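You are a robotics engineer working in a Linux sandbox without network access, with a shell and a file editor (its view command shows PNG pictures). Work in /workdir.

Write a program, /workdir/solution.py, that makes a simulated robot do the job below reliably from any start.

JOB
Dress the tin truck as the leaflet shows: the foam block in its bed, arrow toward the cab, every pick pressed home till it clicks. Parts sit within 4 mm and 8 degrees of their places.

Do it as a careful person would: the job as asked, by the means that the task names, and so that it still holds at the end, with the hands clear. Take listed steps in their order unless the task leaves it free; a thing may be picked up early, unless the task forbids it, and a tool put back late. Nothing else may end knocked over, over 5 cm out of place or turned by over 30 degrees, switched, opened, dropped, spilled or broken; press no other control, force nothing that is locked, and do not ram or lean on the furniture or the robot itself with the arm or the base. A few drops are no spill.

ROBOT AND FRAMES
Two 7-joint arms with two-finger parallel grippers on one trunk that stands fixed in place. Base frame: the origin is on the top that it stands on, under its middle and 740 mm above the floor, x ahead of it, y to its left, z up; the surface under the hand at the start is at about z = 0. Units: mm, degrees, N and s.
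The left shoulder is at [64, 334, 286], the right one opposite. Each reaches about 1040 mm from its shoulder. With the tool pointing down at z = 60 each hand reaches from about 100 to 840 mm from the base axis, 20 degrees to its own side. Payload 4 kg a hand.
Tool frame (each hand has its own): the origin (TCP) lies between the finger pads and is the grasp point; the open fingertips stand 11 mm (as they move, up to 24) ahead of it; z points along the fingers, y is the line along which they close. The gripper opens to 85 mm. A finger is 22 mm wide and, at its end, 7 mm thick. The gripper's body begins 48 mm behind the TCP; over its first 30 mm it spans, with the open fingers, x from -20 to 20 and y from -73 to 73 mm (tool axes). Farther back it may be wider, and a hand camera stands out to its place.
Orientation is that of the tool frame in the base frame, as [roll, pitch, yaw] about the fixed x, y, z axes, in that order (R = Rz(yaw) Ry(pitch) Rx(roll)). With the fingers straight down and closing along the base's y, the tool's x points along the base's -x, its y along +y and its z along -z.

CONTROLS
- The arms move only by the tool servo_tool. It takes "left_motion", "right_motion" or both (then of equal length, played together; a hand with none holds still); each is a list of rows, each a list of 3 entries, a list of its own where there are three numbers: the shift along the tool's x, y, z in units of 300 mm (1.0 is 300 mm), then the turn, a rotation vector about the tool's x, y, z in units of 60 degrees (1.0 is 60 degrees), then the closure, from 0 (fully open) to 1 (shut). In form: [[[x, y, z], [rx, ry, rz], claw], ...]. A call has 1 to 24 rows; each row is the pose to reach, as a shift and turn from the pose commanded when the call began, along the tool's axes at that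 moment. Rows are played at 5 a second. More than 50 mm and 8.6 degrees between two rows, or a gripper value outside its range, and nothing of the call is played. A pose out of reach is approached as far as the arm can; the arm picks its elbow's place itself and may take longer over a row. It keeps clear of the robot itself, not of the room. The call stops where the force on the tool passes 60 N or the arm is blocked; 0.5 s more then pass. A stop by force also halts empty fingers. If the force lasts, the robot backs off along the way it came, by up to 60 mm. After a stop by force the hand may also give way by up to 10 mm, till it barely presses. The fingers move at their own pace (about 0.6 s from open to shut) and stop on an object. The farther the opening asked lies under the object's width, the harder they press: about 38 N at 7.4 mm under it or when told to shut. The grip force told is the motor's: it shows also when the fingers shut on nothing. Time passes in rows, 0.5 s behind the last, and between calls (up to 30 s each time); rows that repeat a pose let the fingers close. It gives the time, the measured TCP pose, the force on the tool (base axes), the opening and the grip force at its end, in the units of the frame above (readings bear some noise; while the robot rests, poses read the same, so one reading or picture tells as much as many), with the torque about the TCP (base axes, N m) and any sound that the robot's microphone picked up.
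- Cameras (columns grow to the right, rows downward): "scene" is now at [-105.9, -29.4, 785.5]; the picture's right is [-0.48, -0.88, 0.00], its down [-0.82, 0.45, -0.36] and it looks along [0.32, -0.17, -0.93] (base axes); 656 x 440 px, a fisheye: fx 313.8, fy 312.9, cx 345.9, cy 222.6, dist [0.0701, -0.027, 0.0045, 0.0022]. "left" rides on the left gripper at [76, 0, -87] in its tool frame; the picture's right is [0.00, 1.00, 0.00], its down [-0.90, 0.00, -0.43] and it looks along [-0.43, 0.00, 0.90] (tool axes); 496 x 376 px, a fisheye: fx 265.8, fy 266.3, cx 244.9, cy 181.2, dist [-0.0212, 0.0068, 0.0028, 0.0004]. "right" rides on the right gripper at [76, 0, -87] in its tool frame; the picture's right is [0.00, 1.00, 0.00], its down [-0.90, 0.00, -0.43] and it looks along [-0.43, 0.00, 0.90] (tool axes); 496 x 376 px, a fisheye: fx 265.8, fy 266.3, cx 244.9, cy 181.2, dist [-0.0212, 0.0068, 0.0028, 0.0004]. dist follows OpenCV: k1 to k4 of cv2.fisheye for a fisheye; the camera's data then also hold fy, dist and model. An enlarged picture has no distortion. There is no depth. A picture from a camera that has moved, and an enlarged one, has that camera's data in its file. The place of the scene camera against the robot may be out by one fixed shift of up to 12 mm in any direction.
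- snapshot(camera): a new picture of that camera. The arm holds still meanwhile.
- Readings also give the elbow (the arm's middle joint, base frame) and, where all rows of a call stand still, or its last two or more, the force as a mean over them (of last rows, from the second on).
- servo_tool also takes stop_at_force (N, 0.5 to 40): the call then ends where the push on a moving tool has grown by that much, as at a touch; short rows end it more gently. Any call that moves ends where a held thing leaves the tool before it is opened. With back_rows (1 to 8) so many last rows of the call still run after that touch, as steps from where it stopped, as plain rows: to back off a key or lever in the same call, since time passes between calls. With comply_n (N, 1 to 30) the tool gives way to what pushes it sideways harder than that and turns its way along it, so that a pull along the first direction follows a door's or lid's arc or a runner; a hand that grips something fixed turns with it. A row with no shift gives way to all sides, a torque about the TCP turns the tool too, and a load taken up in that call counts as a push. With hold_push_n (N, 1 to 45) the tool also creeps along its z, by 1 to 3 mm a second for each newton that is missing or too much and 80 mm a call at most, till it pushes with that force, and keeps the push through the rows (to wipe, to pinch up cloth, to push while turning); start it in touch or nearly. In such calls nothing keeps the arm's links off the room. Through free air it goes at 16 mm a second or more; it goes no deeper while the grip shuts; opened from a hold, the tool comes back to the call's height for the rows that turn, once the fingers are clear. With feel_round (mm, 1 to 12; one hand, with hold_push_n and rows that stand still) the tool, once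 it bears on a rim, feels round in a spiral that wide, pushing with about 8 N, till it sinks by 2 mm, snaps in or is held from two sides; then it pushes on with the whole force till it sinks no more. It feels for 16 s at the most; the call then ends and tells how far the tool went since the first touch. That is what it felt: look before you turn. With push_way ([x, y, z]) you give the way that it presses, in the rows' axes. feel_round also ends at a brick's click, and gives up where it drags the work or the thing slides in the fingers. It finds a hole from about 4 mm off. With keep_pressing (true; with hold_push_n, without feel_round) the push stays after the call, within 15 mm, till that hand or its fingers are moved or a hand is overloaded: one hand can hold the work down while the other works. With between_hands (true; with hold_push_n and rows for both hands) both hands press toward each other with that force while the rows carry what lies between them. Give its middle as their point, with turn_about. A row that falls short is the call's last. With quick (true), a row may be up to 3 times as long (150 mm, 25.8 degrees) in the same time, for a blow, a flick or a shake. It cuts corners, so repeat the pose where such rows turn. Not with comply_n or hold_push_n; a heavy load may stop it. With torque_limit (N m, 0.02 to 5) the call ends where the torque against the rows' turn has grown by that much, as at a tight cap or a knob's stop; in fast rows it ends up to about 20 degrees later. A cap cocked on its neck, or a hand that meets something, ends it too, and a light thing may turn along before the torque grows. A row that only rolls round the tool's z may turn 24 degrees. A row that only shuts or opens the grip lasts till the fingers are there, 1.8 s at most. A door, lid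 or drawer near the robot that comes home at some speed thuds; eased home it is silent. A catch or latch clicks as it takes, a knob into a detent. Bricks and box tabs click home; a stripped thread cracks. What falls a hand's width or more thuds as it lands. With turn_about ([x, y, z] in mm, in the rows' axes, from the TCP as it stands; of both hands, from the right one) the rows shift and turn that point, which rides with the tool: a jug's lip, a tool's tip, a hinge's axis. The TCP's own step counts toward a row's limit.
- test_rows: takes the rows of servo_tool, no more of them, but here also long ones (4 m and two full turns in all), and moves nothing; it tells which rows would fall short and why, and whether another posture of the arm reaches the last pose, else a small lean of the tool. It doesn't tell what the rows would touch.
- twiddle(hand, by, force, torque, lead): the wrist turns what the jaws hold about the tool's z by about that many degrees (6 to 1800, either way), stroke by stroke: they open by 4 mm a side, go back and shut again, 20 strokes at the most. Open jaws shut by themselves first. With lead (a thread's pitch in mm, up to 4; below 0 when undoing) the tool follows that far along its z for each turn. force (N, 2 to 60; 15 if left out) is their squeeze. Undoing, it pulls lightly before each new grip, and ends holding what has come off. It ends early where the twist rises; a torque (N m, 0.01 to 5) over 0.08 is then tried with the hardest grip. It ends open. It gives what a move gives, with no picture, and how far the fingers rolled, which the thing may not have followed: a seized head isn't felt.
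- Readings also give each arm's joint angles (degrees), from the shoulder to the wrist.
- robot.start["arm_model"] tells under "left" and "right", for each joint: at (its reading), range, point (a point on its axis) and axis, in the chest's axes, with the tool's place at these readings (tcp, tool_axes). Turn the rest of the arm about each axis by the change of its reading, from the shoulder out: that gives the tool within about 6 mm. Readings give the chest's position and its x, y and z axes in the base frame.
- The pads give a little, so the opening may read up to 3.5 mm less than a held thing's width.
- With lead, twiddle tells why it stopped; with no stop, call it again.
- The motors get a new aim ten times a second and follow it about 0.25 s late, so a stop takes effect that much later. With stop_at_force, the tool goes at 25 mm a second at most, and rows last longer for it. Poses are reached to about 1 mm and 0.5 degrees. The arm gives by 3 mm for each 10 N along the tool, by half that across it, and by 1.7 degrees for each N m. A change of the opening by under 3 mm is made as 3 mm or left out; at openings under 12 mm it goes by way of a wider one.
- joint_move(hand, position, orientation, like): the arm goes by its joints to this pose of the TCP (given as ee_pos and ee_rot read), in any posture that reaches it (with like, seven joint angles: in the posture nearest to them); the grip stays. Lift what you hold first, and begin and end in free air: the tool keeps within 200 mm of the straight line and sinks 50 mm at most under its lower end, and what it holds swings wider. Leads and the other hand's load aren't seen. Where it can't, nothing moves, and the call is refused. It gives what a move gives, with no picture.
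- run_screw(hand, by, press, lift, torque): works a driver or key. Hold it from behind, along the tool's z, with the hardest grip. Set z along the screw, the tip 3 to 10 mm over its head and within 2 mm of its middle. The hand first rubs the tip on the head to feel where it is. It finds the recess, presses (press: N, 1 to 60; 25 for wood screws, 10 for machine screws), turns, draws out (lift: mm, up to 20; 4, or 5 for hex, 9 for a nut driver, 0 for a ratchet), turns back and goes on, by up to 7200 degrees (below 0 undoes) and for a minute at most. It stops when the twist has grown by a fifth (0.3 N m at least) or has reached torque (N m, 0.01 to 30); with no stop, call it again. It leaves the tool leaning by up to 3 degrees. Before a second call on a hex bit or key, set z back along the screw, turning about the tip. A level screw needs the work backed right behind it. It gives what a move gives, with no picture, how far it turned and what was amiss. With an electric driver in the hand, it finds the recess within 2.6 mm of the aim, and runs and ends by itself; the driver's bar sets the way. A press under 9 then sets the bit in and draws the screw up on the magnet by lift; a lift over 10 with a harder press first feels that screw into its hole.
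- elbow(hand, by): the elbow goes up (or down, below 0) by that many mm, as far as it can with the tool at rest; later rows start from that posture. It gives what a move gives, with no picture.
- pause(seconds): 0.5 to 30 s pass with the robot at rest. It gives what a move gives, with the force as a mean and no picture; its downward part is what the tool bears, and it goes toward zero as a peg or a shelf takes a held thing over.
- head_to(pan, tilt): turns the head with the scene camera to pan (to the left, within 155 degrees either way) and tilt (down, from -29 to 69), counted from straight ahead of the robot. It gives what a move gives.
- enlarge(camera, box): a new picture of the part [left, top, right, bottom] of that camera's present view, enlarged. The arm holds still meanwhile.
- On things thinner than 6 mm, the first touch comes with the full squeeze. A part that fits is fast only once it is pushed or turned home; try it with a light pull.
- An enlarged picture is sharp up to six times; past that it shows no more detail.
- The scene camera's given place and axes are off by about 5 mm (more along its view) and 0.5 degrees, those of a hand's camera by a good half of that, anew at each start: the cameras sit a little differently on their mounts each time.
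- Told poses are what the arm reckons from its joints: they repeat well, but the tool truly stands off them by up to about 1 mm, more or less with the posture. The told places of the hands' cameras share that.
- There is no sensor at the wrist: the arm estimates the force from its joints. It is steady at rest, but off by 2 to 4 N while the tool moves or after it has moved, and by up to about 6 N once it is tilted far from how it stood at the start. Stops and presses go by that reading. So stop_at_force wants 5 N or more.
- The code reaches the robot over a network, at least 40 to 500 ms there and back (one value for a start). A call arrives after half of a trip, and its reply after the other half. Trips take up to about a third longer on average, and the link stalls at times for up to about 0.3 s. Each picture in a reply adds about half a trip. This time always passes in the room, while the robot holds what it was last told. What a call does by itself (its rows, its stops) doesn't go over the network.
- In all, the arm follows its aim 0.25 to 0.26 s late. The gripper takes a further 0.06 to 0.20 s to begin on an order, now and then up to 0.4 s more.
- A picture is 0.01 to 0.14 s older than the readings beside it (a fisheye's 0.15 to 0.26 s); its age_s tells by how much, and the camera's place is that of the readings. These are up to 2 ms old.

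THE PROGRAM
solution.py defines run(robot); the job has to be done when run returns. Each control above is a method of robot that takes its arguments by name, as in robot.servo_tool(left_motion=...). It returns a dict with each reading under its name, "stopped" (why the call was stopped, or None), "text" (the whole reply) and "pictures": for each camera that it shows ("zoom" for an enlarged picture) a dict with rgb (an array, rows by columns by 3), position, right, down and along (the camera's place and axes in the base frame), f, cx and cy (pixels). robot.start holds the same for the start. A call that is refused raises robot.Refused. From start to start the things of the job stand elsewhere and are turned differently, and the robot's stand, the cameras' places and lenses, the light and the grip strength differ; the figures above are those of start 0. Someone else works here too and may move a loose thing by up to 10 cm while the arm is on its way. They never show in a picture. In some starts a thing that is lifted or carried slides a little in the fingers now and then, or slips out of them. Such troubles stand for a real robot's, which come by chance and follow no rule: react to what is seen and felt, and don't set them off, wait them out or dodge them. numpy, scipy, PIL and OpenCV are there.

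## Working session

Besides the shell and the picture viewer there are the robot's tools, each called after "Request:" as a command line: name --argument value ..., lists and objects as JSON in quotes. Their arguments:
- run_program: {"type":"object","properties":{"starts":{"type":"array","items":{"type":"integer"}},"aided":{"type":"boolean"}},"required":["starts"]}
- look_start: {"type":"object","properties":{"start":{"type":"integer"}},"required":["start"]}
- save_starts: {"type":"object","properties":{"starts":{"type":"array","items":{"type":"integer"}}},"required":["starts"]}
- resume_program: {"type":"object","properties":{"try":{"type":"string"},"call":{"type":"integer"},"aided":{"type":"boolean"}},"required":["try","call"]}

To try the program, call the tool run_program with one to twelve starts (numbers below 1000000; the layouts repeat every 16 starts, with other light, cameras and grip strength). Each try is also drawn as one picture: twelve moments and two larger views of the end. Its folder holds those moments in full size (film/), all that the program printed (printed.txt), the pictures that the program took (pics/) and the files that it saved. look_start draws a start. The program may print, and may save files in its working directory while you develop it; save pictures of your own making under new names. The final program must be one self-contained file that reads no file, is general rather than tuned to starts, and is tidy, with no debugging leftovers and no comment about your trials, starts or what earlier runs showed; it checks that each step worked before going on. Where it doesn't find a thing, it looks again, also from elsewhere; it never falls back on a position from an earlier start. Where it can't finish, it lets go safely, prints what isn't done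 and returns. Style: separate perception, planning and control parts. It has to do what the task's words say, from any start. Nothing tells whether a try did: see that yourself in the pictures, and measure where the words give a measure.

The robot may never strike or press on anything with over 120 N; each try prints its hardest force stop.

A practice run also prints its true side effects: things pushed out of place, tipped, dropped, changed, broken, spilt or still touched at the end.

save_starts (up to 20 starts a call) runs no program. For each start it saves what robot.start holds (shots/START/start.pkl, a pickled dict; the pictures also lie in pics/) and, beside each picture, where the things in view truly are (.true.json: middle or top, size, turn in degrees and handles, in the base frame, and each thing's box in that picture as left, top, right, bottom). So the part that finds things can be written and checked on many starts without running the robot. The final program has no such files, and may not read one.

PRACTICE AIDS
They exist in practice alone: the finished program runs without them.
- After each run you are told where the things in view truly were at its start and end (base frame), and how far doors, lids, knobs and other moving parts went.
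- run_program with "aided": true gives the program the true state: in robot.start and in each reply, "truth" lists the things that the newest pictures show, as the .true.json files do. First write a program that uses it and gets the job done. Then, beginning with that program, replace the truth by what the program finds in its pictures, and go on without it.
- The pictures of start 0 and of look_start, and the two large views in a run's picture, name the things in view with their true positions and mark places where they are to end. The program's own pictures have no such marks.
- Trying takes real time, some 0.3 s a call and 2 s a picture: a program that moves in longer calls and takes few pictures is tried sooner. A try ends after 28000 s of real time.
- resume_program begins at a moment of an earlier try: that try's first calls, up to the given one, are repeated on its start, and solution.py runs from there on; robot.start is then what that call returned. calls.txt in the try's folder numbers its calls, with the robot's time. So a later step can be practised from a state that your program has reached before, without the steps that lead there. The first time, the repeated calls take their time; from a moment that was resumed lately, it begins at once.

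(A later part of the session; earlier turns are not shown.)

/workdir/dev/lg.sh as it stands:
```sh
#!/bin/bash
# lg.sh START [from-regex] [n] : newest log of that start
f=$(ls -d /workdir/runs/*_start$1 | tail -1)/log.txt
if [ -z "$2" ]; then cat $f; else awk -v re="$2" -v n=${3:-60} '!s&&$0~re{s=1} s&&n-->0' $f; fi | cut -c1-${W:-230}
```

```bash
cd /workdir && cat src/74_handling.py src/52_views.py
```

```text
# =============================================================================
# The job: handling the picks
# =============================================================================

# How far a pick may sit off its planned place in the fingers: along and about the axes of `Handler.handle`.
GRIP_SLACK = {"stem": (4, 1, 4, 2, 10, 12), "face": (5, 1, 5, 2, 12, 2), "head": (4, 1, 4, 10, 12, 10)}


class Handler:
    """Takes picks up, passes them between the hands, and lays them down."""

    def __init__(self, arms, scene, pilot, lookout):
        self.arms, self.scene, self.pilot, self.lookout = arms, scene, pilot, lookout
        self.hand = self.kind = self.grip = None    # of the pick that is being carried

    def held(self):
        return Pick(self.kind, self.arms.tool(self.hand) @ inverse(self.grip.tool))

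    def handle(self):
        """The point between the fingers, with z along the pick and y across the pads."""
        tool, axis = self.arms.tool(self.hand), self.held().frame[:3, 2]
        return frame_along(axis, place(tool, self.grip.middle), np.cross(tool[:3, 1], axis))

    def hold(self, hand, pick, grip):
        """Note that a hand has a pick where it is now."""
        self.hand, self.kind = hand, pick.kind
        self.grip = replace(grip, tool=inverse(pick.frame) @ self.arms.tool(hand))
        self.arms.load[hand] = place_balls(inverse(self.grip.tool), pick.kind.balls)

    def has(self, hand, grip):
        """Whether the fingers' gap fits the grip."""
        return grip.width - 4.2 < self.arms.gap(hand) < grip.width + 5

    def check_hold(self):
        if not self.has(self.hand, self.grip):
            spot, name = self.held().middle, self.kind.name
            self.let_go()
            raise Lost(f"the {name} has slipped out of the fingers", spot)

    def grasp(self, hand, tool, grip):
        """Go in from the stand-off and pinch; if that fails, back out again."""
        arms = self.arms
        stopped = arms.slide(hand, tool @ shift(-40 * Z), tool @ shift(-25 * Z), row_mm=15, stop_at_force=20)
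        stopped = stopped or arms.slide(hand, tool, row_mm=4, stop_at_force=8)
        if not stopped or apart(arms.tool(hand), tool)[0] < 4:
            arms.set_gap(hand, grip.width - 8)
            if self.has(hand, grip):
                return
        arms.set_gap(hand, grip.opening)
        arms.slide(hand, tool @ shift(-STAND_OFF * Z))
        raise Setback("the fingers missed the pick")

    def let_go(self, spare=0.0):
        hand, release = self.hand, self.grip.release + spare
        self.arms.load[hand] = np.zeros((0, 4))
        self.hand = self.kind = self.grip = None
        self.arms.set_gap(hand, release)
        self.arms.slide(hand, self.arms.tool(hand) @ shift(-(45 + 5 * spare) * Z), row_mm=12)

    def take(self, pick, taking, pictures):
        """Take up a loose pick that the pictures show."""
        arms, hand, grip = self.arms, taking.hand, taking.grip
        tool = pick.frame @ grip.tool
        arms.set_gap(hand, grip.opening)
        self.pilot.go(hand, tool @ shift(-STAND_OFF * Z), [tool, shift(taking.departure[-1]) @ tool])
        self.grasp(hand, self.aim_again(hand, pick, grip, pictures), grip)
        self.scene.loose.remove(pick)
        self.hold(hand, pick, grip)
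        arms.slide(hand, *(shift(taking.departure) @ arms.tool(hand)), row_mm=5, stop_at_force=15)
        self.check_hold()

    def aim_again(self, hand, pick, grip, pictures):
        """From just before a pick, check that it is still there; gives the corrected tool pose."""
        picture, screens = self.lookout.pick_picture(hand, pick), self.scene.fixtures()
        fit = fit_pick(pick.kind, pick.frame, [*pictures, picture], screens, [1.5] * len(pictures) + [0.3],
                       reaches=(4, 2, 1.5, 1))
        view = (picture, fit.frame, in_view(pick.kind, fit.frame, picture, screens))
        if pick_score(pick.kind, [view]) < UNSEEN - 0.04 or np.linalg.norm(fit.head - pick.head) > 8:
            self.scene.loose.remove(pick)
            raise Lost(f"the {pick.kind.name} is no longer where it was", pick.middle)
        middle, tool = place(grip.tool, grip.middle), pick.frame @ grip.tool
        correction = place(fit.frame, middle) - place(pick.frame, middle)
        headroom = screens.headroom(place_balls(tool, hand_balls(grip.width)))
        correction[2] = max(correction[2], 0.6 - headroom) if headroom > 1 else 0
        pick.frame = shift(correction) @ pick.frame
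        return shift(correction) @ tool

    def watch(self, needed):
        """Bring the other hand's camera to a good view of the held pick, clear of the `needed` space."""
        other, pick, world = OTHER[self.hand], self.held(), self.scene.world()
        eyes = eyes_round(pick.middle, (25, 40, 55, 68, 80), (220, 330), 20)
        stems = place(pick.frame, np.outer([-pick.kind.foot, -pick.kind.foot / 2, 0], Z))
        costs = (pick_view_costs(world.plus(holder=self.arms.body(self.hand, False)), pick, eyes, [self.arms.eye(self.hand)])
                 + backdrop_costs(world, self.scene.table, pick.kind, eyes, stems))
        tools, costs = looking_poses(pick.middle, eyes), costs[:, None]
        for _ in range(3):
            view, _ = self.pilot.choose(other, tools, costs, world.plus(holder=needed), margin=40, spot=pick.middle)
            if view is None:
                break
            self.pilot.used.append((other, view))
            with contextlib.suppress(NoWay):
                return self.arms.travel(self.pilot.world(other), other, view)
            costs = np.where(apart(tools, view)[1] < 45, np.inf, costs)
        raise NoWay("no place from which to see the pick in the hand")

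    def measure(self):
        """Measure the pick in the hand with both hands' cameras, from where they are."""
        self.check_hold()
        kind, guess, handle = self.kind, self.held(), self.handle()
        pictures = [self.lookout.pick_picture(side, guess) for side in (self.hand, OTHER[self.hand])]

        def fitted(frame):
            return fit_pick(kind, frame, pictures, self.scene.fixtures(), (0.2, 1.0), handle,
                            GRIP_SLACK[self.grip.part])

        fit = best_fit(fitted, kind, guess.frame)
        if fit.score < CLEAR:
            slips = turn(Y, np.arange(-60, 61, 4.0))[:, None] @ shift(grid([-8, 0, 8], [0], [-8, 0, 8]))
            frames = (handle @ slips @ inverse(handle) @ guess.frame).reshape(-1, 4, 4)
            other = best_fit(fitted, kind, frames[rough_scores(kind, frames, pictures).argmax()])
            fit = other if other.score > fit.score + 0.03 else fit
        self.check_hold()
        if fit.score < LIKELY:
            raise Setback(f"the {kind.name} is hard to make out in the hand")
        self.hold(self.hand, fit, self.grip)

    def hand_over(self, taker):
        """Pass the pick to the other hand, which takes it with the grip `taker`."""
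        arms, hand, other = self.arms, self.hand, OTHER[self.hand]
        frame = find_meeting(self.scene.world(), hand, self.kind, self.grip, taker, arms.postures(), self.pilot.used)
        if frame is None:
            raise NoWay("no place to pass the pick on")
        arms.set_gap(other, taker.opening)
        self.pilot.go(hand, frame @ self.grip.tool)
        self.check_hold()
        waiting = taker.tool @ shift(-(STAND_OFF + 10) * Z)
        if self.kind.flat:    # the waiting hand would see it edge on
            self.watch(arms.body(hand))
            self.measure()
        arms.travel(self.pilot.world(other), other, self.held().frame @ waiting)
        if not self.kind.flat:
            self.measure()
        self.check_hold()
        pick = self.held()
        tool = pick.frame @ taker.tool
        if handover_room(self.grip, [taker])[0] < 1 or not reachable(self.scene.world(), other, tool[None], 2.0)[0][0]:
            raise Setback("the pick sits in the hand otherwise than planned")
        self.grasp(other, tool, taker)
        self.let_go(4)
        self.hold(other, pick, taker)
        self.check_hold()

    def put_down(self):
        """Lay the pick on a free part of the table."""
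        self.check_hold()
        tools, costs = laying_poses(self.scene, self.kind, self.grip)
        goal, _ = self.pilot.choose(self.hand, shift(30 * Z) @ tools, costs, margin=20)
        if goal is None:
            raise NoWay("no place to lay the pick down")
        self.pilot.go(self.hand, goal)
        self.arms.slide(self.hand, shift(-29 * Z) @ goal, row_mm=3, stop_at_force=6)
        self.check_hold()
        self.scene.loose.append(self.held())
        self.let_go(4)
# =============================================================================
# Planning: where to look from
# =============================================================================

SURVEY = [("left", 500, -80), ("left", 500, 160), ("left", 210, 150), ("right", 160, -760), ("right", 160, -540),
          ("right", 470, -760), ("right", 470, -540), ("right", 500, -310), ("right", 240, -310), ("right", 150, -90)]
SURVEY_HEIGHT, SURVEY_BOX = 510.0, (130, 0, 360, 230)


def directions_round(leans, step=30):
    """Unit vectors that lean from the vertical by these angles, to all sides."""
    return np.vstack([(turn(Z, np.arange(0, 360, step if lean else 360.0)) @ turn(Y, lean))[:, :3, 2]
                      for lean in leans])


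def eyes_round(spot, leans, distances, step=30):
    return np.vstack([spot + distance * directions_round(leans, step) for distance in distances])


def looking_poses(spot, eyes):
    """For each eye, the tool poses at all rolls whose camera sees `spot` in the free part of its picture."""
    frames = frame_along(spot - eyes, eyes)[:, None] @ turn(Z, ROLLS)
    return frames @ inverse(CAMERA_MOUNT @ turn(X, FREE_VIEW_TILT))


def best_pose(world, hand, start, tools, costs, balls, margin=25.0, spot=None):
    """The cheapest of the tool poses that is free and within reach, with its cost; else (None, inf).

    With a `spot`, the arm must also leave its own camera's view of that spot free.
    """
    tools, costs = tools.reshape(-1, 4, 4), np.broadcast_to(costs, tools.shape[:-2]).ravel()
    joints = posture(hand, tools)
    costs = costs + 0.8 * effort(start, joints) + posture_cost(joints)
    order = np.argsort(costs)
    order = order[np.isfinite(costs[order]) & (joint_room(joints[order]) > 8)]
    for part in np.array_split(order, len(order) // 60 + 1):
        part = part[reachable(world, hand, tools[part], 8.0, 25.0)[0]]
        part = part[world.room(place_balls(tools[part], balls)) > margin]
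        if spot is not None and len(part):
            sights = sight_balls((tools[part] @ CAMERA_MOUNT)[:, :3, 3], spot)
            part = part[ball_room(sights, arm_balls(hand, joints[part])[1]) > 0]
        if len(part):
            return tools[part[0]], costs[part[0]]
    return None, np.inf


def staleness(hand, tools, used):
    """The cost of going again where a hand has been in earlier tries, which are (hand, tool pose) pairs."""
    nearness = [apart(tools, tool) for side, tool in used if side == hand]
    return 3 * sum((distance < 70) & (angle < 30) for distance, angle in nearness)


def sight_balls(eyes, spot):
    """The cone of view from each eye to a spot, as balls."""
    balls = chain(eyes, np.broadcast_to(spot, eyes.shape), 0, 10)
    balls[..., 3] = np.linspace(0, 90, 10)
    return balls


def hidden_share(world, eyes, points):
    """For each eye, the share of the points that something hides."""
    offsets = points - eyes[:, None]
    return (world.depth(eyes[:, None], unit(offsets)) < np.linalg.norm(offsets, axis=-1) - 3).mean(1)


def sameness(spot, eyes, earlier, enough):
    """For each eye, from 0 to 1, how much its line of sight repeats one of the earlier eyes'."""
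    angles = [angle_between(eyes - spot, eye - spot) for eye in earlier] + [np.full(len(eyes), 90.0)]
    return np.clip(1 - np.min(np.minimum(angles, 180 - np.array(angles)), 0) / enough, 0, 1)


def pick_view_costs(world, pick, eyes, earlier):
    """How badly each eye would show a pick that was seen from the `earlier` ones."""
    kind, sights = pick.kind, unit(pick.middle - eyes)
    stem = place(pick.frame, kind.outline.centre[kind.outline.part == "stem"][::2])
    head = pick.balls[kind.balls[:, 3] > 10]
    costs = (9 * hidden_share(world.plus(head=head) if len(head) else world, eyes, stem)
             + 3 * hidden_share(world, eyes, place(pick.frame, np.outer([kind.head, kind.top], Z)))
             + 9 * sameness(pick.middle, eyes, earlier, 55) + 4 * (sights @ pick.frame[:3, 2]) ** 2
             + 0.008 * np.linalg.norm(pick.middle - eyes, axis=1))
    if kind.flat:
        costs += 8 * np.maximum(0, 0.6 - np.abs(sights @ pick.frame[:3, 1]))
    return costs


def backdrop_costs(world, table, kind, eyes, stems):
    """For each eye, how badly the stem would stand out from what lies behind it."""
    rays = unit(stems - eyes[:, None])
    alike = World({name: item for name, item in world.boxes.items() if name in (RACKS if kind is SIGN else ["foam"])},
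                  {name: item for name, item in world.balls.items() if name.startswith(("home", "loose"))})
    ends = stems + rays * (stems[..., 2:] / np.maximum(-rays[..., 2:], 1e-3))
    off_table = ~over_table(table, ends[..., 0], ends[..., 1], 10)
    return (8 * (alike.depth(stems, rays) < np.inf) + {SIGN: 5, CREAM: 2}.get(kind, 0) * off_table).mean(1)


def showing_poses(world, table, kind, grip, frame):
    """Tool poses near an insertion that show the hand's camera both the hole and the stem, with their costs."""
    steps = np.arange(-135, 136, 22.5)
    shifts = grid(steps, steps, kind.foot + np.array([45, 70, 100, 130]))
    frames = shift(shifts) @ frame
    tools = frames @ grip.tool
    cameras, hole = tools @ CAMERA_MOUNT, frame[:3, 3]
    eyes, local = cameras[:, :3, 3], place(inverse(cameras), hole)
    ring = hole + 7 * directions_round([90], 60) + Z
    in_hand = World(balls={"hand": np.vstack([hand_balls(grip.width), place_balls(inverse(grip.tool), kind.balls)])})
    rays = unit(place(inverse(tools), ring) - CAMERA_MOUNT[:3, 3])
    blocked = (in_hand.depth(CAMERA_MOUNT[:3, 3], rays) < np.inf).mean(1) + hidden_share(world, eyes, ring)
    outside = (np.abs(local[:, :2]) > local[:, 2:] * (0.9, 0.68)).any(1)
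    stems = place(frames, np.outer([-kind.foot, -kind.foot / 2, 0], Z))
    return tools, (8 * np.minimum(3 * blocked + outside, 1) + 0.06 * angle_between(eyes - hole, Z)
                   + 0.008 * np.linalg.norm(shifts, axis=1) + backdrop_costs(world, table, kind, eyes, stems))
```

```bash
cd /workdir && grep -n "PRINT\|roll\|shove\| plant " runs/023_start56/log.txt | cut -c1-140 | head -50; W=200 dev/lg.sh 56 '^ *12[0-9][0-9]' 125 | grep -v " park \|joint_move"
```

```text
39: 172.1 #83 p35 plant 0
71: 249.2 #120 p42 plant 1
113: 351.6 #167 p50 plant 2
154: 445.9 #216 p58 plant 3
196: 543.0 #265 p66 plant 4
238: 644.0 #312 p74 plant 5
278: 736.2 #355 p83 plant 6
319: 829.1 #402 p91 plant 7
330: 841.6 #408 p93   roll 50
389: 972.6 #469 p102 !! plant the red leaf missed its hole
390: 972.6 #469 p102 PRINT setback: the red leaf missed its hole
391: 972.6 #469 p102 plant 7
416: 996.0 #483 p105 plant 8
469:1087.5 #531 p113 plant 9
519:1180.2 #575 p121 plant 10
574:1296.5 #627 p130 !! plant the green leaf missed its hole
575:1296.5 #627 p130 PRINT setback: the green leaf missed its hole
576:1296.5 #627 p130 plant 10
586:1314.9 #638 p133 !! plant the hole was not in sight
587:1314.9 #638 p133 PRINT setback: the hole was not in sight
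588:1314.9 #638 p133 plant 10
592:1323.7 #641 p133 !! plant no place from which to see the pick in the hand
593:1323.7 #641 p133 PRINT setback: no place from which to see the pick in the hand
594:1323.7 #641 p133 plant 10
597:1325.3 #642 p133 !! plant no place from which to see the pick in the hand
598:1325.3 #642 p133 PRINT setback: no place from which to see the pick in the hand
599:1325.3 #642 p133 plant 10
602:1331.5 #643 p133 !! plant no place from which to see the pick in the hand
603:1331.5 #643 p133 PRINT setback: no place from which to see the pick in the hand
604:1331.5 #643 p133 plant 10
607:1333.4 #644 p133 !! plant no place from which to see the pick in the hand
608:1333.4 #644 p133 PRINT setback: no place from which to see the pick in the hand
609:1333.4 #644 p133 plant 10
612:1334.8 #645 p133 !! plant no place from which to see the pick in the hand
613:1334.8 #645 p133 PRINT setback: no place from which to see the pick in the hand
614:1334.8 #645 p133 plant 11
639:1397.7 #673 p139 !! plant the hole was not in sight
640:1397.7 #673 p139 PRINT setback: the hole was not in sight
641:1397.7 #673 p139 plant 11
663:1439.0 #697 p142 !! plant the sign did not click
664:1439.0 #697 p142 PRINT setback: the sign did not click
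665:1439.0 #697 p142 plant 11
675:1457.5 #706 p145 !! plant the hole was not in sight
676:1457.5 #706 p145 PRINT setback: the hole was not in sight
677:1457.5 #706 p145 plant 11
682:1464.9 #708 p145 !! plant the right arm did not get to its goal
683:1464.9 #708 p145 PRINT setback: the right arm did not get to its goal
1200.9 #585 p124     . r [ 181.5 -763.1   25.5] F [-1.9  1.   2. ] gap 4.9 27.6  
1204.7 #586 p124     . r [ 182.1 -763.1   95.6] F [-3.   0.4 -0.1] gap 4.9 27.0  
1204.7 #586 p124  hand_over <face z136 lean-0 bite9.0 op24>
1206.2 #587 p124     . l [ 297.  -132.8  319.3] F [-0.8 -1.2  0.6] gap 24.3 0.1  
1224.9 #591 p124   measure
1224.9 #593 p126    inhand <green leaf [ 304. -180.  315.] ax[44 85 28] s0.69 sp3.0 err[0.6 1.  0.5] dt-0(t74) dyaw-0> [ 0.1  0.5 -0.6] [-0.1 -0.5 -0.4]
1224.9 #593 p126    inhand <green leaf [ 304. -181.  314.] ax[44 85 28] s0.69 sp3.0 err[0.5 0.4 0.5] dt-0(t74) dyaw-0> [ 0.   0.5 -1.2] [ 0.1 -0.5 -0.2]
1224.9 #593 p126    inhand <green leaf [ 304. -180.  315.] ax[44 85 28] s0.69 sp3.0 err[0.7 1.3 0.8] dt-1(t74) dyaw-0> [-0.   0.6 -0.3] [-0.1 -0.7  0.1]
1224.9 #593 p126    inhand <green leaf [ 301. -187.  306.] ax[45 85 29] s0.57 sp2.3 err[-2.4 -6.4 -8.1] dt-1(t74) dyaw-1> [  6.3   0.2 -10.7] [ 0.4 -0.7 -0.4]
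1224.9 #593 p126    inhand <green leaf [ 304. -179.  313.] ax[44 86 25] s0.67 sp3.3 err[ 1.3  2.4 -1.4] dt1(t74) dyaw0> [1.2 0.6 0.3] [-0.   1.2  1.3]
1235.2 #596 p126     . l [351.9 -86.1 345.7] F [ 0.3 -2.2  0.6] gap 24.3 0.1  
1237.2 #597 p126     . l [ 342.2 -107.6  339.5] F [-0.8 -1.6  0. ] gap 24.3 0.0  
1238.4 #598 p126     . l [ 342.6 -107.1  338.3] F [-0.1 -1.2 -0.2] gap 8.4 30.1  
1240.0 #599 p126     . r [ 285.  -218.   324.5] F [-0.9 -1.4  2.2] gap 17.9 0.0  
1241.8 #600 p126  show 10
1265.4 #605 p127   follow_foam False [0. 0. 0.] 0.0 [ 247.1 -219.2   46.2]
1265.4 #605 p127   truth [('bare tin ', [245.0, -159.0, 124.0], 90.0, 0), ('floral fo', [246.0, -287.0, 102.0], 90.0, 0)]
1265.4 #606 p128   follow_foam True [-2.   1.4  0. ] 0.0 [ 245.1 -217.8   46.2]
1265.4 #606 p128   truth [('bare tin ', [245.0, -159.0, 124.0], 90.0, 0), ('floral fo', [246.0, -287.0, 102.0], 90.0, 0)]
1265.4 #606 p128   measure
1265.4 #608 p130    inhand <green leaf [ 165. -104.  272.] ax[-10   0 100] s0.54 sp1.5 err[ 0.9 -0.7  1.9] dt1(t5) dyaw0> [ 0.4 -0.1  2.2] [-5.9 -0.1 -0. ]
1265.4 #608 p130    inhand <green leaf [ 165. -104.  271.] ax[ -9   0 100] s0.54 sp1.5 err[ 1.  -0.8  1.3] dt0(t5) dyaw0> [ 0.1 -0.4  1.6] [-5.8 -0.2 -0. ]
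1265.4 #608 p130    inhand <green leaf [ 165. -104.  272.] ax[-10   0 100] s0.54 sp1.4 err[ 0.8 -0.6  2.3] dt1(t5) dyaw0> [0.7 0.  2.6] [-5.9 -0.   0. ]
1265.4 #608 p130    inhand <green leaf [ 165. -104.  271.] ax[ -9   0 100] s0.54 sp1.5 err[ 1.1 -0.9  0.8] dt0(t5) dyaw0> [-0.1 -0.5  1.1] [-5.7 -0.4 -0. ]
1265.4 #608 p130    inhand <green leaf [ 165. -104.  273.] ax[-10   0 100] s0.54 sp1.4 err[ 0.7 -0.5  2.8] dt1(t5) dyaw0> [0.9 0.2 3.1] [-6.   0.1  0. ]
1265.4 #608 p130    inhand <green leaf [ 165. -105.  272.] ax[ -9  -3 100] s0.52 sp1.5 err[ 1.5 -1.5  2. ] dt0(t5) dyaw1> [-2.2 -1.5  2.4] [-5.2 -1.5  1.1]
1265.4 #608 p130    inhand <green leaf [ 165. -105.  272.] ax[ -9  -2 100] s0.54 sp1.5 err[ 1.2 -1.6  1.5] dt0(t5) dyaw1> [-1.7 -0.9  1.9] [-5.5 -1.1  0.8]
1265.4 #608 p130    inhand <green leaf [ 165. -108.  271.] ax[ -5  -7 100] s0.50 sp1.5 err[ 1.3 -5.   1.3] dt0(t5) dyaw3> [-9.  -3.8  1.8] [-3.3 -4.2  2.3]
1265.4 #608 p130    inhand <green leaf [ 165. -105.  271.] ax[ -9  -2 100] s0.54 sp1.6 err[ 1.2 -1.8  0.9] dt0(t5) dyaw1> [-1.7 -1.   1.3] [-5.4 -0.9  0.7]
1265.4 #608 p130    inhand <green leaf [ 165. -104.  273.] ax[-10   0 100] s0.54 sp1.5 err[ 0.9 -1.4  2.9] dt0(t5) dyaw1> [-0.6 -0.2  3.2] [-5.8 -0.3  1.3]
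1265.4 #608 p130  insert 10
1270.9 #611 p130     . l [ 198.7 -149.2  364.4] F [-4.3  0.   3.3] gap 8.4 31.2 stopped in row 2 (left hand): FORCE 
1272.2 #612 p130     . l [ 198.  -149.5  364.5] F [-2.  -0.4  1.5] gap 8.0 30.2 stopped in row 3 (left hand): FORCE 
1274.0 #613 p130     . l [ 198.2 -148.8  364.5] F [-2.5 -0.9  1.9] gap 7.6 30.4 stopped in row 6 (left hand): FORCE 
1275.8 #615 p130     . l [ 201.7 -149.1  370.2] F [-3.6 -1.   2.3] gap 7.6 30.8  
1279.0 #616 p130     . l [ 201.9 -149.8  364.8] F [-2.1 -0.4  1.8] gap 7.6 30.6 stopped in row 13 (left hand): FORCE 
1280.9 #618 p130     . l [ 202.9 -145.   370.2] F [-3.9 -0.5  0.9] gap 7.6 31.2  
1284.1 #619 p130     . l [ 202.2 -144.6  364.8] F [-3.1 -0.5  2.8] gap 7.6 31.0 stopped in row 13 (left hand): FORCE 
1285.9 #621 p130     . l [ 204.7 -147.5  370.7] F [-3.   0.   2.7] gap 7.6 30.7  
1289.7 #622 p130     . l [ 204.7 -147.9  364.8] F [-2.6 -1.1  2.3] gap 7.6 30.7 stopped in row 16 (left hand): FORCE 
1291.7 #624 p130     . l [ 200.9 -146.9  370.2] F [ 1.1 -1.6  0.6] gap 7.6 31.5  
1294.7 #625 p130     . l [ 200.1 -147.1  364.8] F [ 0.7 -0.7  1.8] gap 7.6 30.6 stopped in row 12 (left hand): FORCE 
1296.5 #627 p130  !! insert the green leaf missed its hole
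1296.5 #627 p130 !! plant the green leaf missed its hole
1296.5 #627 p130 PRINT setback: the green leaf missed its hole
1296.5 #627 p130 plant 10
1296.5 #627 p130  show 10
1305.7 #632 p131   follow_foam False [0. 0. 0.] 0.0 [ 245.1 -217.8   46.2]
1305.7 #632 p131   truth [('bare tin ', [264.0, -164.0, 124.0], 88.0, 0), ('floral fo', [261.0, -291.0, 102.0], 88.0, 0)]
1305.7 #633 p132   follow_foam False [0. 0. 0.] 0.0 [ 245.1 -217.8   46.2]
1305.7 #633 p132   truth [('bare tin ', [264.0, -164.0, 124.0], 88.0, 0), ('floral fo', [261.0, -291.0, 102.0], 88.0, 0)]
1305.7 #633 p132   look_at_foam (right)
1314.9 #638 p133   = look_at_foam () 
1314.9 #638 p133  !! show the hole was not in sight
1314.9 #638 p133 !! plant the hole was not in sight
1314.9 #638 p133 PRINT setback: the hole was not in sight
1314.9 #638 p133 plant 10
1314.9 #638 p133  show 10
1323.7 #641 p133  !! show no place from which to see the pick in the hand
1323.7 #641 p133 !! plant no place from which to see the pick in the hand
1323.7 #641 p133 PRINT setback: no place from which to see the pick in the hand
1323.7 #641 p133 plant 10
1323.7 #641 p133  show 10
1325.3 #642 p133  !! show no place from which to see the pick in the hand
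1325.3 #642 p133 !! plant no place from which to see the pick in the hand
1325.3 #642 p133 PRINT setback: no place from which to see the pick in the hand
1325.3 #642 p133 plant 10
1325.3 #642 p133  show 10
1331.5 #643 p133  !! show no place from which to see the pick in the hand
1331.5 #643 p133 !! plant no place from which to see the pick in the hand
1331.5 #643 p133 PRINT setback: no place from which to see the pick in the hand
1331.5 #643 p133 plant 10
1331.5 #643 p133  show 10
1333.4 #644 p133  !! show no place from which to see the pick in the hand
1333.4 #644 p133 !! plant no place from which to see the pick in the hand
1333.4 #644 p133 PRINT setback: no place from which to see the pick in the hand
1333.4 #644 p133 plant 10
1333.4 #644 p133  show 10
1334.8 #645 p133  !! show no place from which to see the pick in the hand
1334.8 #645 p133 !! plant no place from which to see the pick in the hand
1334.8 #645 p133 PRINT setback: no place from which to see the pick in the hand
1334.8 #645 p133 plant 11
1334.8 #645 p133  put_down
1344.1 #648 p133     . l [393.5 176.8  90.9] F [0.2 0.8 1.2] gap 7.6 31.0  
1345.3 #649 p133     . l [393.5 176.8  90.9] F [0.3 0.7 1.3] gap 18.2 0.0  
1347.1 #650 p133  examine <sign [ 212. -540.   68.] ax[  1  -1 100] s0.59 sp2.3 err[ 0.9  1.1 -1.4] dt1(t0) dyaw-1>
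1353.3 #654 p135  = examine (<sign [ 211. -542.   69.] ax[  1   0 100] s0.78 sp1.0 err[ 0.4 -0.7 -0.5] dt0(t0) dyaw-0>,()) 
1353.3 #654 p135  = best_taking <right <face z81 lean15 bite9.0 op24> c0.2 dep[0. 0. 0.]> 
1353.3 #654 p135  take <sign [ 211. -542.   69.] ax[  1   0 100] s0.78 sp1.0 err[ 0.4 -0.7 -0.5] dt0(t0) dyaw-0> <right <face z81 lean15 bite9.0 op24> c0.2 dep[0. 0. 0.]> ()
1356.0 #655 p135     . r [ 255.5 -608.9  183.4] F [-3.  -2.2 -0.6] gap 23.9 0.0  
1361.9 #657 p135   aim_again right <sign [ 211. -542.   69.] ax[  1   0 100] s0.78 sp1.0 err[ 0.4 -0.7 -0.5] dt0(t0) dyaw-0> <face z81 lean15 bite9.0 op24> ()
1361.9 #658 p136   = aim_again [[ 211.4 -545.5  129. ] z[  3  26 -97] x[-14 -96 -26]] 
1363.9 #659 p136     . r [ 209.7 -551.5  152.6] F [-0.8 -1.3  2.4] gap 23.9 0.0  
1365.9 #660 p136     . r [ 212.1 -545.8  129.5] F [-2.1  0.4  2.4] gap 23.9 0.1  
1367.1 #661 p136     . r [ 212.2 -545.8  129.6] F [-2.   0.4  2.5] gap 6.1 29.3  
1370.9 #662 p136     . r [ 211.9 -545.7  199.7] F [-2.3 -0.7  0.9] gap 6.1 29.8  
1370.9 #662 p136  show 11
1386.1 #667 p137   follow_foam False [0. 0. 0.] 0.0 [ 234.1 -237.5   46.3]
1386.1 #667 p137   truth [('bare tin ', [264.0, -164.0, 124.0], 88.0, 0), ('floral fo', [261.0, -291.0, 102.0], 88.0, 0)]
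1386.1 #668 p138   follow_foam False [0. 0. 0.] 0.0 [ 234.1 -237.5   46.3]
1386.1 #668 p138   truth [('bare tin ', [264.0, -164.0, 124.0], 88.0, 0), ('floral fo', [261.0, -291.0, 102.0], 88.0, 0)]
1386.1 #668 p138   look_at_foam (left)
1397.7 #673 p139   = look_at_foam () 
1397.7 #673 p139  !! show the hole was not in sight
1397.7 #673 p139 !! plant the hole was not in sight
1397.7 #673 p139 PRINT setback: the hole was not in sight
1397.7 #673 p139 plant 11
1397.7 #673 p139  show 11
1411.1 #677 p140   follow_foam True [-5.5  3.3  0. ] 0.0 [ 228.5 -236.2   46.3]
1411.1 #677 p140   truth [('bare tin ', [264.0, -164.0, 124.0], 88.0, 0), ('floral fo', [261.0, -291.0, 102.0], 88.0, 0)]
1411.1 #677 p140   measure
1411.1 #679 p142    inhand <sign [ 177. -292.  342.] ax[  0   1 100] s0.65 sp1.1 err[ 0.7 -0.7 -0.7] dt1(t0) dyaw-0> [ 1.8 -0.1 -5.1] [ 0.  -0.8 -0.3]
1411.1 #679 p142    inhand <sign [ 177. -292.  342.] ax[  0   1 100] s0.65 sp1.1 err[ 0.7 -0.8 -1. ] dt1(t0) dyaw-0> [ 1.9 -0.1 -5.3] [ 0.  -0.8 -0.1]
1411.1 #679 p142    inhand <sign [ 177. -292.  359.] ax[  2   3 100] s0.33 sp2.4 err[ 1.4 -0.6 15.7] dt2(t0) dyaw-0> [ 0.9  1.5 11.3] [-1.  -1.7  0. ]
1411.1 #679 p142    inhand <sign [ 177. -292.  342.] ax[  0   1 100] s0.65 sp1.2 err[ 0.6 -0.9 -1.3] dt1(t0) dyaw0> [ 2.  -0.1 -5.6] [ 0.  -0.8  0.2]
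1411.1 #679 p142    inhand <sign [ 177. -292.  365.] ax[  2   3 100] s0.23 sp2.5 err[ 1.4 -0.6 21.8] dt2(t0) dyaw-0> [ 0.8  1.5 17.4] [-1.  -1.7 -0. ]
1411.1 #679 p142  insert 11
1415.5 #681 p142     . r [ 215.2 -213.2  295.5] F [-3.3 -2.   2.9] gap 6.1 29.5  
```

```bash
cd /workdir && sed -n 319,545p runs/023_start56/log.txt | grep -v " park \|joint_move\|inhand\|  \. [lr] .*gap [0-9.]* [0-9.]*  $\|measure\|aim_again" | cut -c1-190 | head -90
```

```text
 829.1 #402 p91 plant 7
 829.1 #402 p91  examine <red leaf [ 207. -398.    4.] ax[ 85 -53  -4] s0.74 sp3.8 err[ 1.4 -0.1 -1.5] dt0(t92) dyaw-0>
 841.6 #408 p93  = examine (<red leaf [ 207. -398.    6.] ax[ 85 -53  -3] s0.75 sp0.7 err[ 1.2 -0.4 -0.1] dt-0(t92) dyaw-0>,()) 
 841.6 #408 p93  = best_taking <right <stem z26 lean-70 bite0.1 op22> c9.0 dep[0. 0. 0.]> 
 841.6 #408 p93  make_room <red leaf [ 207. -398.    6.] ax[ 85 -53  -3] s0.75 sp0.7 err[ 1.2 -0.4 -0.1] dt-0(t92) dyaw-0> 7 <right <stem z26 lean-70 bite0.1 op22> c9.0 dep[0. 0. 0.]>
 841.6 #408 p93   = best_taking <right <stem z26 lean-70 bite2.1 op22> c5.4 dep[0. 0. 0.]> 
 841.6 #408 p93   = best_taking <left <stem z26 lean-90 bite4.6 op22> c2.5 dep[19.  4.  2.]> 
 841.6 #408 p93   = best_taking <left <stem z26 lean-90 bite3.7 op22> c1.8 dep[0. 0. 0.]> 
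 841.6 #408 p93   = best_taking <left <stem z26 lean-90 bite3.7 op22> c1.8 dep[0. 0. 0.]> 
 841.6 #408 p93   = best_taking <right <stem z26 lean-70 bite0.1 op22> c9.0 dep[0. 0. 0.]> 
 841.6 #408 p93   roll 50
 863.0 #414 p93    look_at_foam
 868.0 #417 p94    = look_at_foam () 
 868.0 #417 p94  = make_room True cpu8
 868.0 #417 p94  examine <red leaf [ 207. -398.    6.] ax[ 85 -53  -3] s0.75 sp0.7 err[ 1.2 -0.4 -0.1] dt-0(t92) dyaw-0>
 877.0 #422 p96  = examine (<red leaf [ 206. -399.    6.] ax[ 85 -53  -3] s0.77 sp0.7 err[ 0.4 -1.4  0.1] dt-0(t92) dyaw-0>,()) 
 877.0 #422 p96  = best_taking <left <stem z26 lean-90 bite4.8 op22> c2.4 dep[16. 12.  2.]> 
 877.0 #422 p96  take <red leaf [ 206. -399.    6.] ax[ 85 -53  -3] s0.77 sp0.7 err[ 0.4 -1.4  0.1] dt-0(t92) dyaw-0> <left <stem z26 lean-90 bite4.8 op22> c2.4 dep[16. 12.  2.]> ()
 902.2 #431 p97  hand_over <face z94 lean15 bite9.0 op24>
 931.1 #444 p99  show 7
 939.9 #448 p100   follow_foam True [1.1 4.3 0. ] 0.5 [ 246.9 -218.5   46.2]
 939.9 #448 p100   truth [('bare tin ', [245.0, -89.0, 124.0], 90.0, 0), ('floral fo', [246.0, -217.0, 102.0], 90.0, 0)]
 939.9 #450 p102  insert 7
 952.4 #455 p102     . r [ 293.1 -278.5  267.3] F [-0.9  0.   3. ] gap 7.6 30.9 stopped in row 9 (right hand): FORCE 
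 956.5 #458 p102     . r [ 292.7 -281.   267.3] F [ 0.2 -0.4  2.8] gap 7.6 30.7 stopped in row 9 (right hand): FORCE 
 960.8 #461 p102     . r [ 293.5 -276.4  267.5] F [-3.8 -0.6  0.3] gap 7.6 30.7 stopped in row 9 (right hand): FORCE 
 965.6 #464 p102     . r [ 294.9 -278.4  267.5] F [-1.9  0.9  2.3] gap 7.6 30.8 stopped in row 11 (right hand): FORCE 
 970.3 #467 p102     . r [ 290.2 -278.8  267.5] F [-3.2  0.1  2.4] gap 7.6 30.8 stopped in row 11 (right hand): FORCE 
 972.6 #469 p102  !! insert the red leaf missed its hole
 972.6 #469 p102 !! plant the red leaf missed its hole
 972.6 #469 p102 PRINT setback: the red leaf missed its hole
 972.6 #469 p102 plant 7
 972.6 #469 p102  show 7
 978.7 #472 p103   follow_foam True [ 0.1 -0.4  0. ] 0.0 [ 247.  -218.9   46.2]
 978.7 #472 p103   truth [('bare tin ', [245.0, -89.0, 124.0], 90.0, 0), ('floral fo', [246.0, -217.0, 102.0], 90.0, 0)]
 978.7 #474 p105  insert 7
 990.2 #479 p105  = insert <ins yaw-90 short0 c0.2> 
 990.2 #479 p105  push_home right [[ 292.5 -278.3  237.9] z[ -9 -31 -95] x[ -2  95 -31]]
 992.0 #480 p105     . r [ 292.1 -277.7  239.5] F [-3.4  0.7 13.8] gap 7.6 31.3  snap
 992.8 #481 p105  = push_home True 
 996.0 #483 p105 plant 8
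 996.0 #483 p105  examine <red leaf [378. -62.  35.] ax[-47  73 -49] s0.70 sp6.4 err[-10.6   1.4   9.9] dt6(t113) dyaw-10>
1003.1 #488 p107  = examine (<red leaf [388. -62.  28.] ax[-63  67 -39] s0.62 sp1.6 err[-0.8  0.5  2.8] dt-0(t113) dyaw4>,()) 
1003.1 #488 p107  = best_taking <left <stem z-20 lean110 bite10.0 op22> c1.5 dep[0. 0. 0.]> 
1003.1 #488 p107  take <red leaf [388. -62.  28.] ax[-63  67 -39] s0.62 sp1.6 err[-0.8  0.5  2.8] dt-0(t113) dyaw4> <left <stem z-20 lean110 bite10.0 op22> c1.5 dep[0. 0. 0.]> ()
1026.0 #496 p108  hand_over <face z94 lean15 bite9.0 op24>
1050.7 #509 p110  show 8
1059.8 #514 p111   follow_foam True [ 0.1  0.1 -0. ] 0.0 [ 247.2 -218.8   46.2]
1059.8 #514 p111   truth [('bare tin ', [245.0, -89.0, 124.0], 90.0, 0), ('floral fo', [246.0, -217.0, 102.0], 90.0, 0)]
1059.8 #516 p113  insert 8
1073.3 #522 p113     . r [ 204.8 -280.4  268.4] F [-3.4 -0.3  1.4] gap 7.6 30.9 stopped in row 10 (right hand): FORCE 
1081.6 #526 p113  = insert <ins yaw-90 short0 c0.7> 
1081.6 #526 p113  push_home right [[ 204.5 -283.6  240.5] z[ -7 -23 -97] x[ -1  97 -23]]
1083.9 #528 p113     . r [ 204.4 -283.9  240.5] F [-3.2  0.3 10.3] gap 7.6 30.4  snap
1084.7 #529 p113  = push_home True 
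1087.5 #531 p113 plant 9
1087.5 #531 p113  examine <green leaf [ 323. -706.    1.] ax[ 99 -12  -2] s0.77 sp2.7 err[ 2.6 -0.7 -5.1] dt-0(t91) dyaw0>
1097.7 #536 p115  = examine (<green leaf [ 322. -705.    6.] ax[ 99 -12  -2] s0.76 sp0.6 err[ 1.8 -0.  -0. ] dt0(t91) dyaw0>,()) 
1097.7 #536 p115  = best_taking <right <stem z26 lean90 bite6.0 op22> c0.0 dep[0. 0. 0.]> 
1097.7 #536 p115  take <green leaf [ 322. -705.    6.] ax[ 99 -12  -2] s0.76 sp0.6 err[ 1.8 -0.  -0. ] dt0(t91) dyaw0> <right <stem z26 lean90 bite6.0 op22> c0.0 dep[0. 0. 0.]> ()
1120.0 #543 p116  hand_over <face z136 lean15 bite9.0 op24>
1147.8 #556 p118  show 9
1159.3 #560 p119   follow_foam True [-0.1 -0.4  0. ] -0.0 [ 247.1 -219.2   46.2]
1159.3 #560 p119   truth [('bare tin ', [245.0, -90.0, 124.0], 90.0, 0), ('floral fo', [246.0, -219.0, 102.0], 90.0, 0)]
1159.3 #562 p121  insert 9
1171.5 #567 p121  = insert <ins yaw-90 short0 c0.2> 
1171.5 #567 p121  push_home left [[ 293.9 -145.8  281.5] z[ -8 -29 -95] x[ -2  96 -29]]
1176.2 #572 p121     . l [ 293.9 -147.3  281.9] F [-2.8 -0.9 13. ] gap 7.6 30.9  snap
1177.0 #573 p121  = push_home True 
1180.2 #575 p121 plant 10
1180.2 #575 p121  examine <green leaf [ 163. -734.    2.] ax[-55  84  -1] s0.72 sp3.1 err[ 1.2 -0.6 -3.7] dt-1(t91) dyaw0>
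1186.6 #579 p123  = examine (<green leaf [ 162. -731.    6.] ax[-55  84  -2] s0.82 sp0.6 err[-0.3  2.2 -0. ] dt0(t91) dyaw0>,()) 
1186.6 #579 p123  = best_taking <right <stem z26 lean90 bite6.0 op22> c0.2 dep[0. 0. 0.]> 
1186.6 #579 p123  take <green leaf [ 162. -731.    6.] ax[-55  84  -2] s0.82 sp0.6 err[-0.3  2.2 -0. ] dt0(t91) dyaw0> <right <stem z26 lean90 bite6.0 op22> c0.2 dep[0. 0. 0.]> ()
1204.7 #586 p124  hand_over <face z136 lean-0 bite9.0 op24>
1241.8 #600 p126  show 10
```

```bash
cd /workdir && sed -n '/^def find_rings/,$p' src/42_large.py; cat src/73_shifting.py
```

```text
def find_rings(picture, foam, reach, holes=range(len(HOLES))):
    """The rings that are in view near their expected places, as {hole: pixel}."""
    pixels = {hole: find_ring(picture, place(foam, HOLES[hole]), foam, reach) for hole in holes}
    return {hole: pixel for hole, pixel in pixels.items() if pixel is not None}


def ring_misses(picture, rings, foam, frame=None):
    """In millimetres, how far the rings seen are from where the foam's frame puts them."""
    holes = place(foam, HOLES[list(rings)])
    miss = picture.project(holes, frame) - np.array(list(rings.values()))
    return miss.ravel() / picture.pixels_per_mm(holes[0])


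def squashed(foam, width):
    """The foam's frame while a grip squashes it to a share of its width."""
    return foam @ np.diag([1, width, 1, 1])


def fit_foam(picture, rings, guess, slack=(20, 20, 20, 10, 10, 10), width=1.0):
    """The foam's frame from its rings, and the typical miss. A `width` under 1 is fitted too."""
    def misses(step):
        return ring_misses(picture, rings, squashed(guess @ nudge(step), width + step[6] * (width < 1)))

    slack = np.append(slack, 0.05)
    step = least_squares(lambda step: np.append(misses(step) / 0.2, step / slack), np.zeros(7), loss="soft_l1").x
    return guess @ nudge(step), float(np.median(np.abs(misses(step))))


def locate_foam(picture, guesses, holes):
    """The foam's frame by its rings, from the best of some rough guesses; None if they aren't there."""
    guess = max(guesses, key=lambda frame: len(find_rings(picture, frame, 11, holes)))
    for reach in (11, 4):
        rings = find_rings(picture, guess, reach, holes)
        if len(rings) < len(holes) / 2:
            return None
        guess, miss = fit_foam(picture, rings, guess, (20, 20, 5, 1.5, 1.5, 10))
    return (guess, rings) if miss < 0.4 else None


def calibrate(sightings, foam):
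    """Correct the mount of the camera that saw the resting foam from several sides.

    Gives the foam's frame and the typical miss.
    """
    def misses(steps):
        return np.concatenate([ring_misses(picture, rings, foam @ nudge(steps[:6]), picture.told @ nudge(steps[6:]))
                               for picture, rings in sightings])

    slack = np.array([50, 50, 50, 3, 3, 20, 3, 3, 4, 0.4, 0.4, 0.4])
    steps = least_squares(lambda steps: np.append(misses(steps) / 1.5, steps / slack), np.zeros(12)).x
    sightings[0][0].camera.mount = nudge(steps[6:])
    return foam @ nudge(steps[:6]), float(np.sqrt(np.mean(misses(steps) ** 2)))
# =============================================================================
# The job: making room for the hands
# =============================================================================

class Shifter:
    """Rolls the truck off a pick and back again, and pushes the long rack a little away from one."""

    def __init__(self, arms, scene, pilot, lookout):
        self.arms, self.scene, self.pilot, self.lookout = arms, scene, pilot, lookout
        self.rolled = 0.0      # how far the robot has pushed the truck forward
        self.shoved = False    # whether it has pushed the rack

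    def best_hand(self, planner, scene, way):
        """The hand for which a planner finds the best pose, and that pose (None if there is none)."""
        choices = {hand: planner(scene, hand, self.arms.joints(hand), way) for hand in HANDS}
        hand = min(HANDS, key=lambda hand: choices[hand][1])
        return hand, choices[hand][0]

    def may_roll(self, distance):
        """Whether the truck can be pushed that far, and back to its place afterwards."""
        scene, back = self.scene, -self.rolled - distance
        return (can_push(scene, "truck", distance * scene.frames["truck"][:3, 0])
                and self.best_hand(pushing_pose, scene, distance)[1] is not None
                and (abs(back) < 30 or self.best_hand(pushing_pose, scene.rolled(distance), back)[1] is not None))

    def roll(self, distance):
        """Push the truck forward or back with the fingertips, and see where it stops."""
        arms, before = self.arms, self.scene.frames["truck"]
        hand, touch = self.best_hand(pushing_pose, self.scene, distance)
        if touch is None:
            raise NoWay("no way to push the truck")
        start, end = (shift(way * before[:3, 0]) @ touch for way in (-np.sign(distance) * PUSH_RUN_UP, distance))
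        arms.set_gap(hand, 0)
        self.pilot.go(hand, start, [end])
        arms.slide(hand, end, row_mm=3, stop_at_force=10)
        pushed = (arms.tool(hand) - touch)[:3, 3] @ before[:3, 0]
        arms.slide(hand, shift(-np.sign(distance) * PUSH_RUN_UP * before[:3, 0]) @ arms.tool(hand))
        self.scene.frames = self.scene.rolled(pushed).frames
        try:
            self.lookout.look_at_foam()
        finally:
            self.rolled += place(inverse(before), self.scene.frames["truck"][:3, 3])[0]

    def roll_back(self):
        if abs(self.rolled) > 12:
            self.roll(-self.rolled)
        if abs(self.rolled) > 30:
            raise Setback("the truck is not back in its place")

    def shoves(self, pick):
        """The steps by which the long rack may be pushed away from a pick."""
        rack = self.scene.frames.get("long rack")
        if self.shoved or rack is None:
            return []
        step = -SHOVE * np.sign(place(inverse(rack), pick.middle)[1]) * rack[:3, 1]
        return [step] if can_push(self.scene, "long rack", step) else []

    def shove(self, step):
        """Push the long rack aside with the sides of the fingers, and see where it stops."""
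        arms, (hand, start) = self.arms, self.best_hand(shoving_pose, self.scene, step)
        if start is None:
            raise NoWay("no way to push the rack")
        rack = World({"rack": (self.scene.frames["long rack"], LONG_RACK)})
        touch = shift(unit(step) * rack.room(place_balls(start, hand_balls(SHOVE_GAP)), table=False)) @ start
        arms.set_gap(hand, SHOVE_GAP)
        self.pilot.go(hand, start @ shift(-STAND_OFF * Z), [start])
        if arms.slide(hand, start, row_mm=3, stop_at_force=7):
            arms.slide(hand, start @ shift(-STAND_OFF * Z))
            raise Setback("the fingers did not get down beside the rack")
        arms.slide(hand, shift(step) @ touch, row_mm=3, stop_at_force=15)
        self.shoved = True
        self.scene.frames = self.scene.pushed("long rack", (arms.tool(hand) - touch)[:3, 3] * (1, 1, 0)).frames
        clear = shift(-6 * unit(step)) @ arms.tool(hand)
        arms.slide(hand, clear, clear @ shift(-STAND_OFF * Z), row_mm=12)
        self.lookout.look_at_rack("long rack")
```

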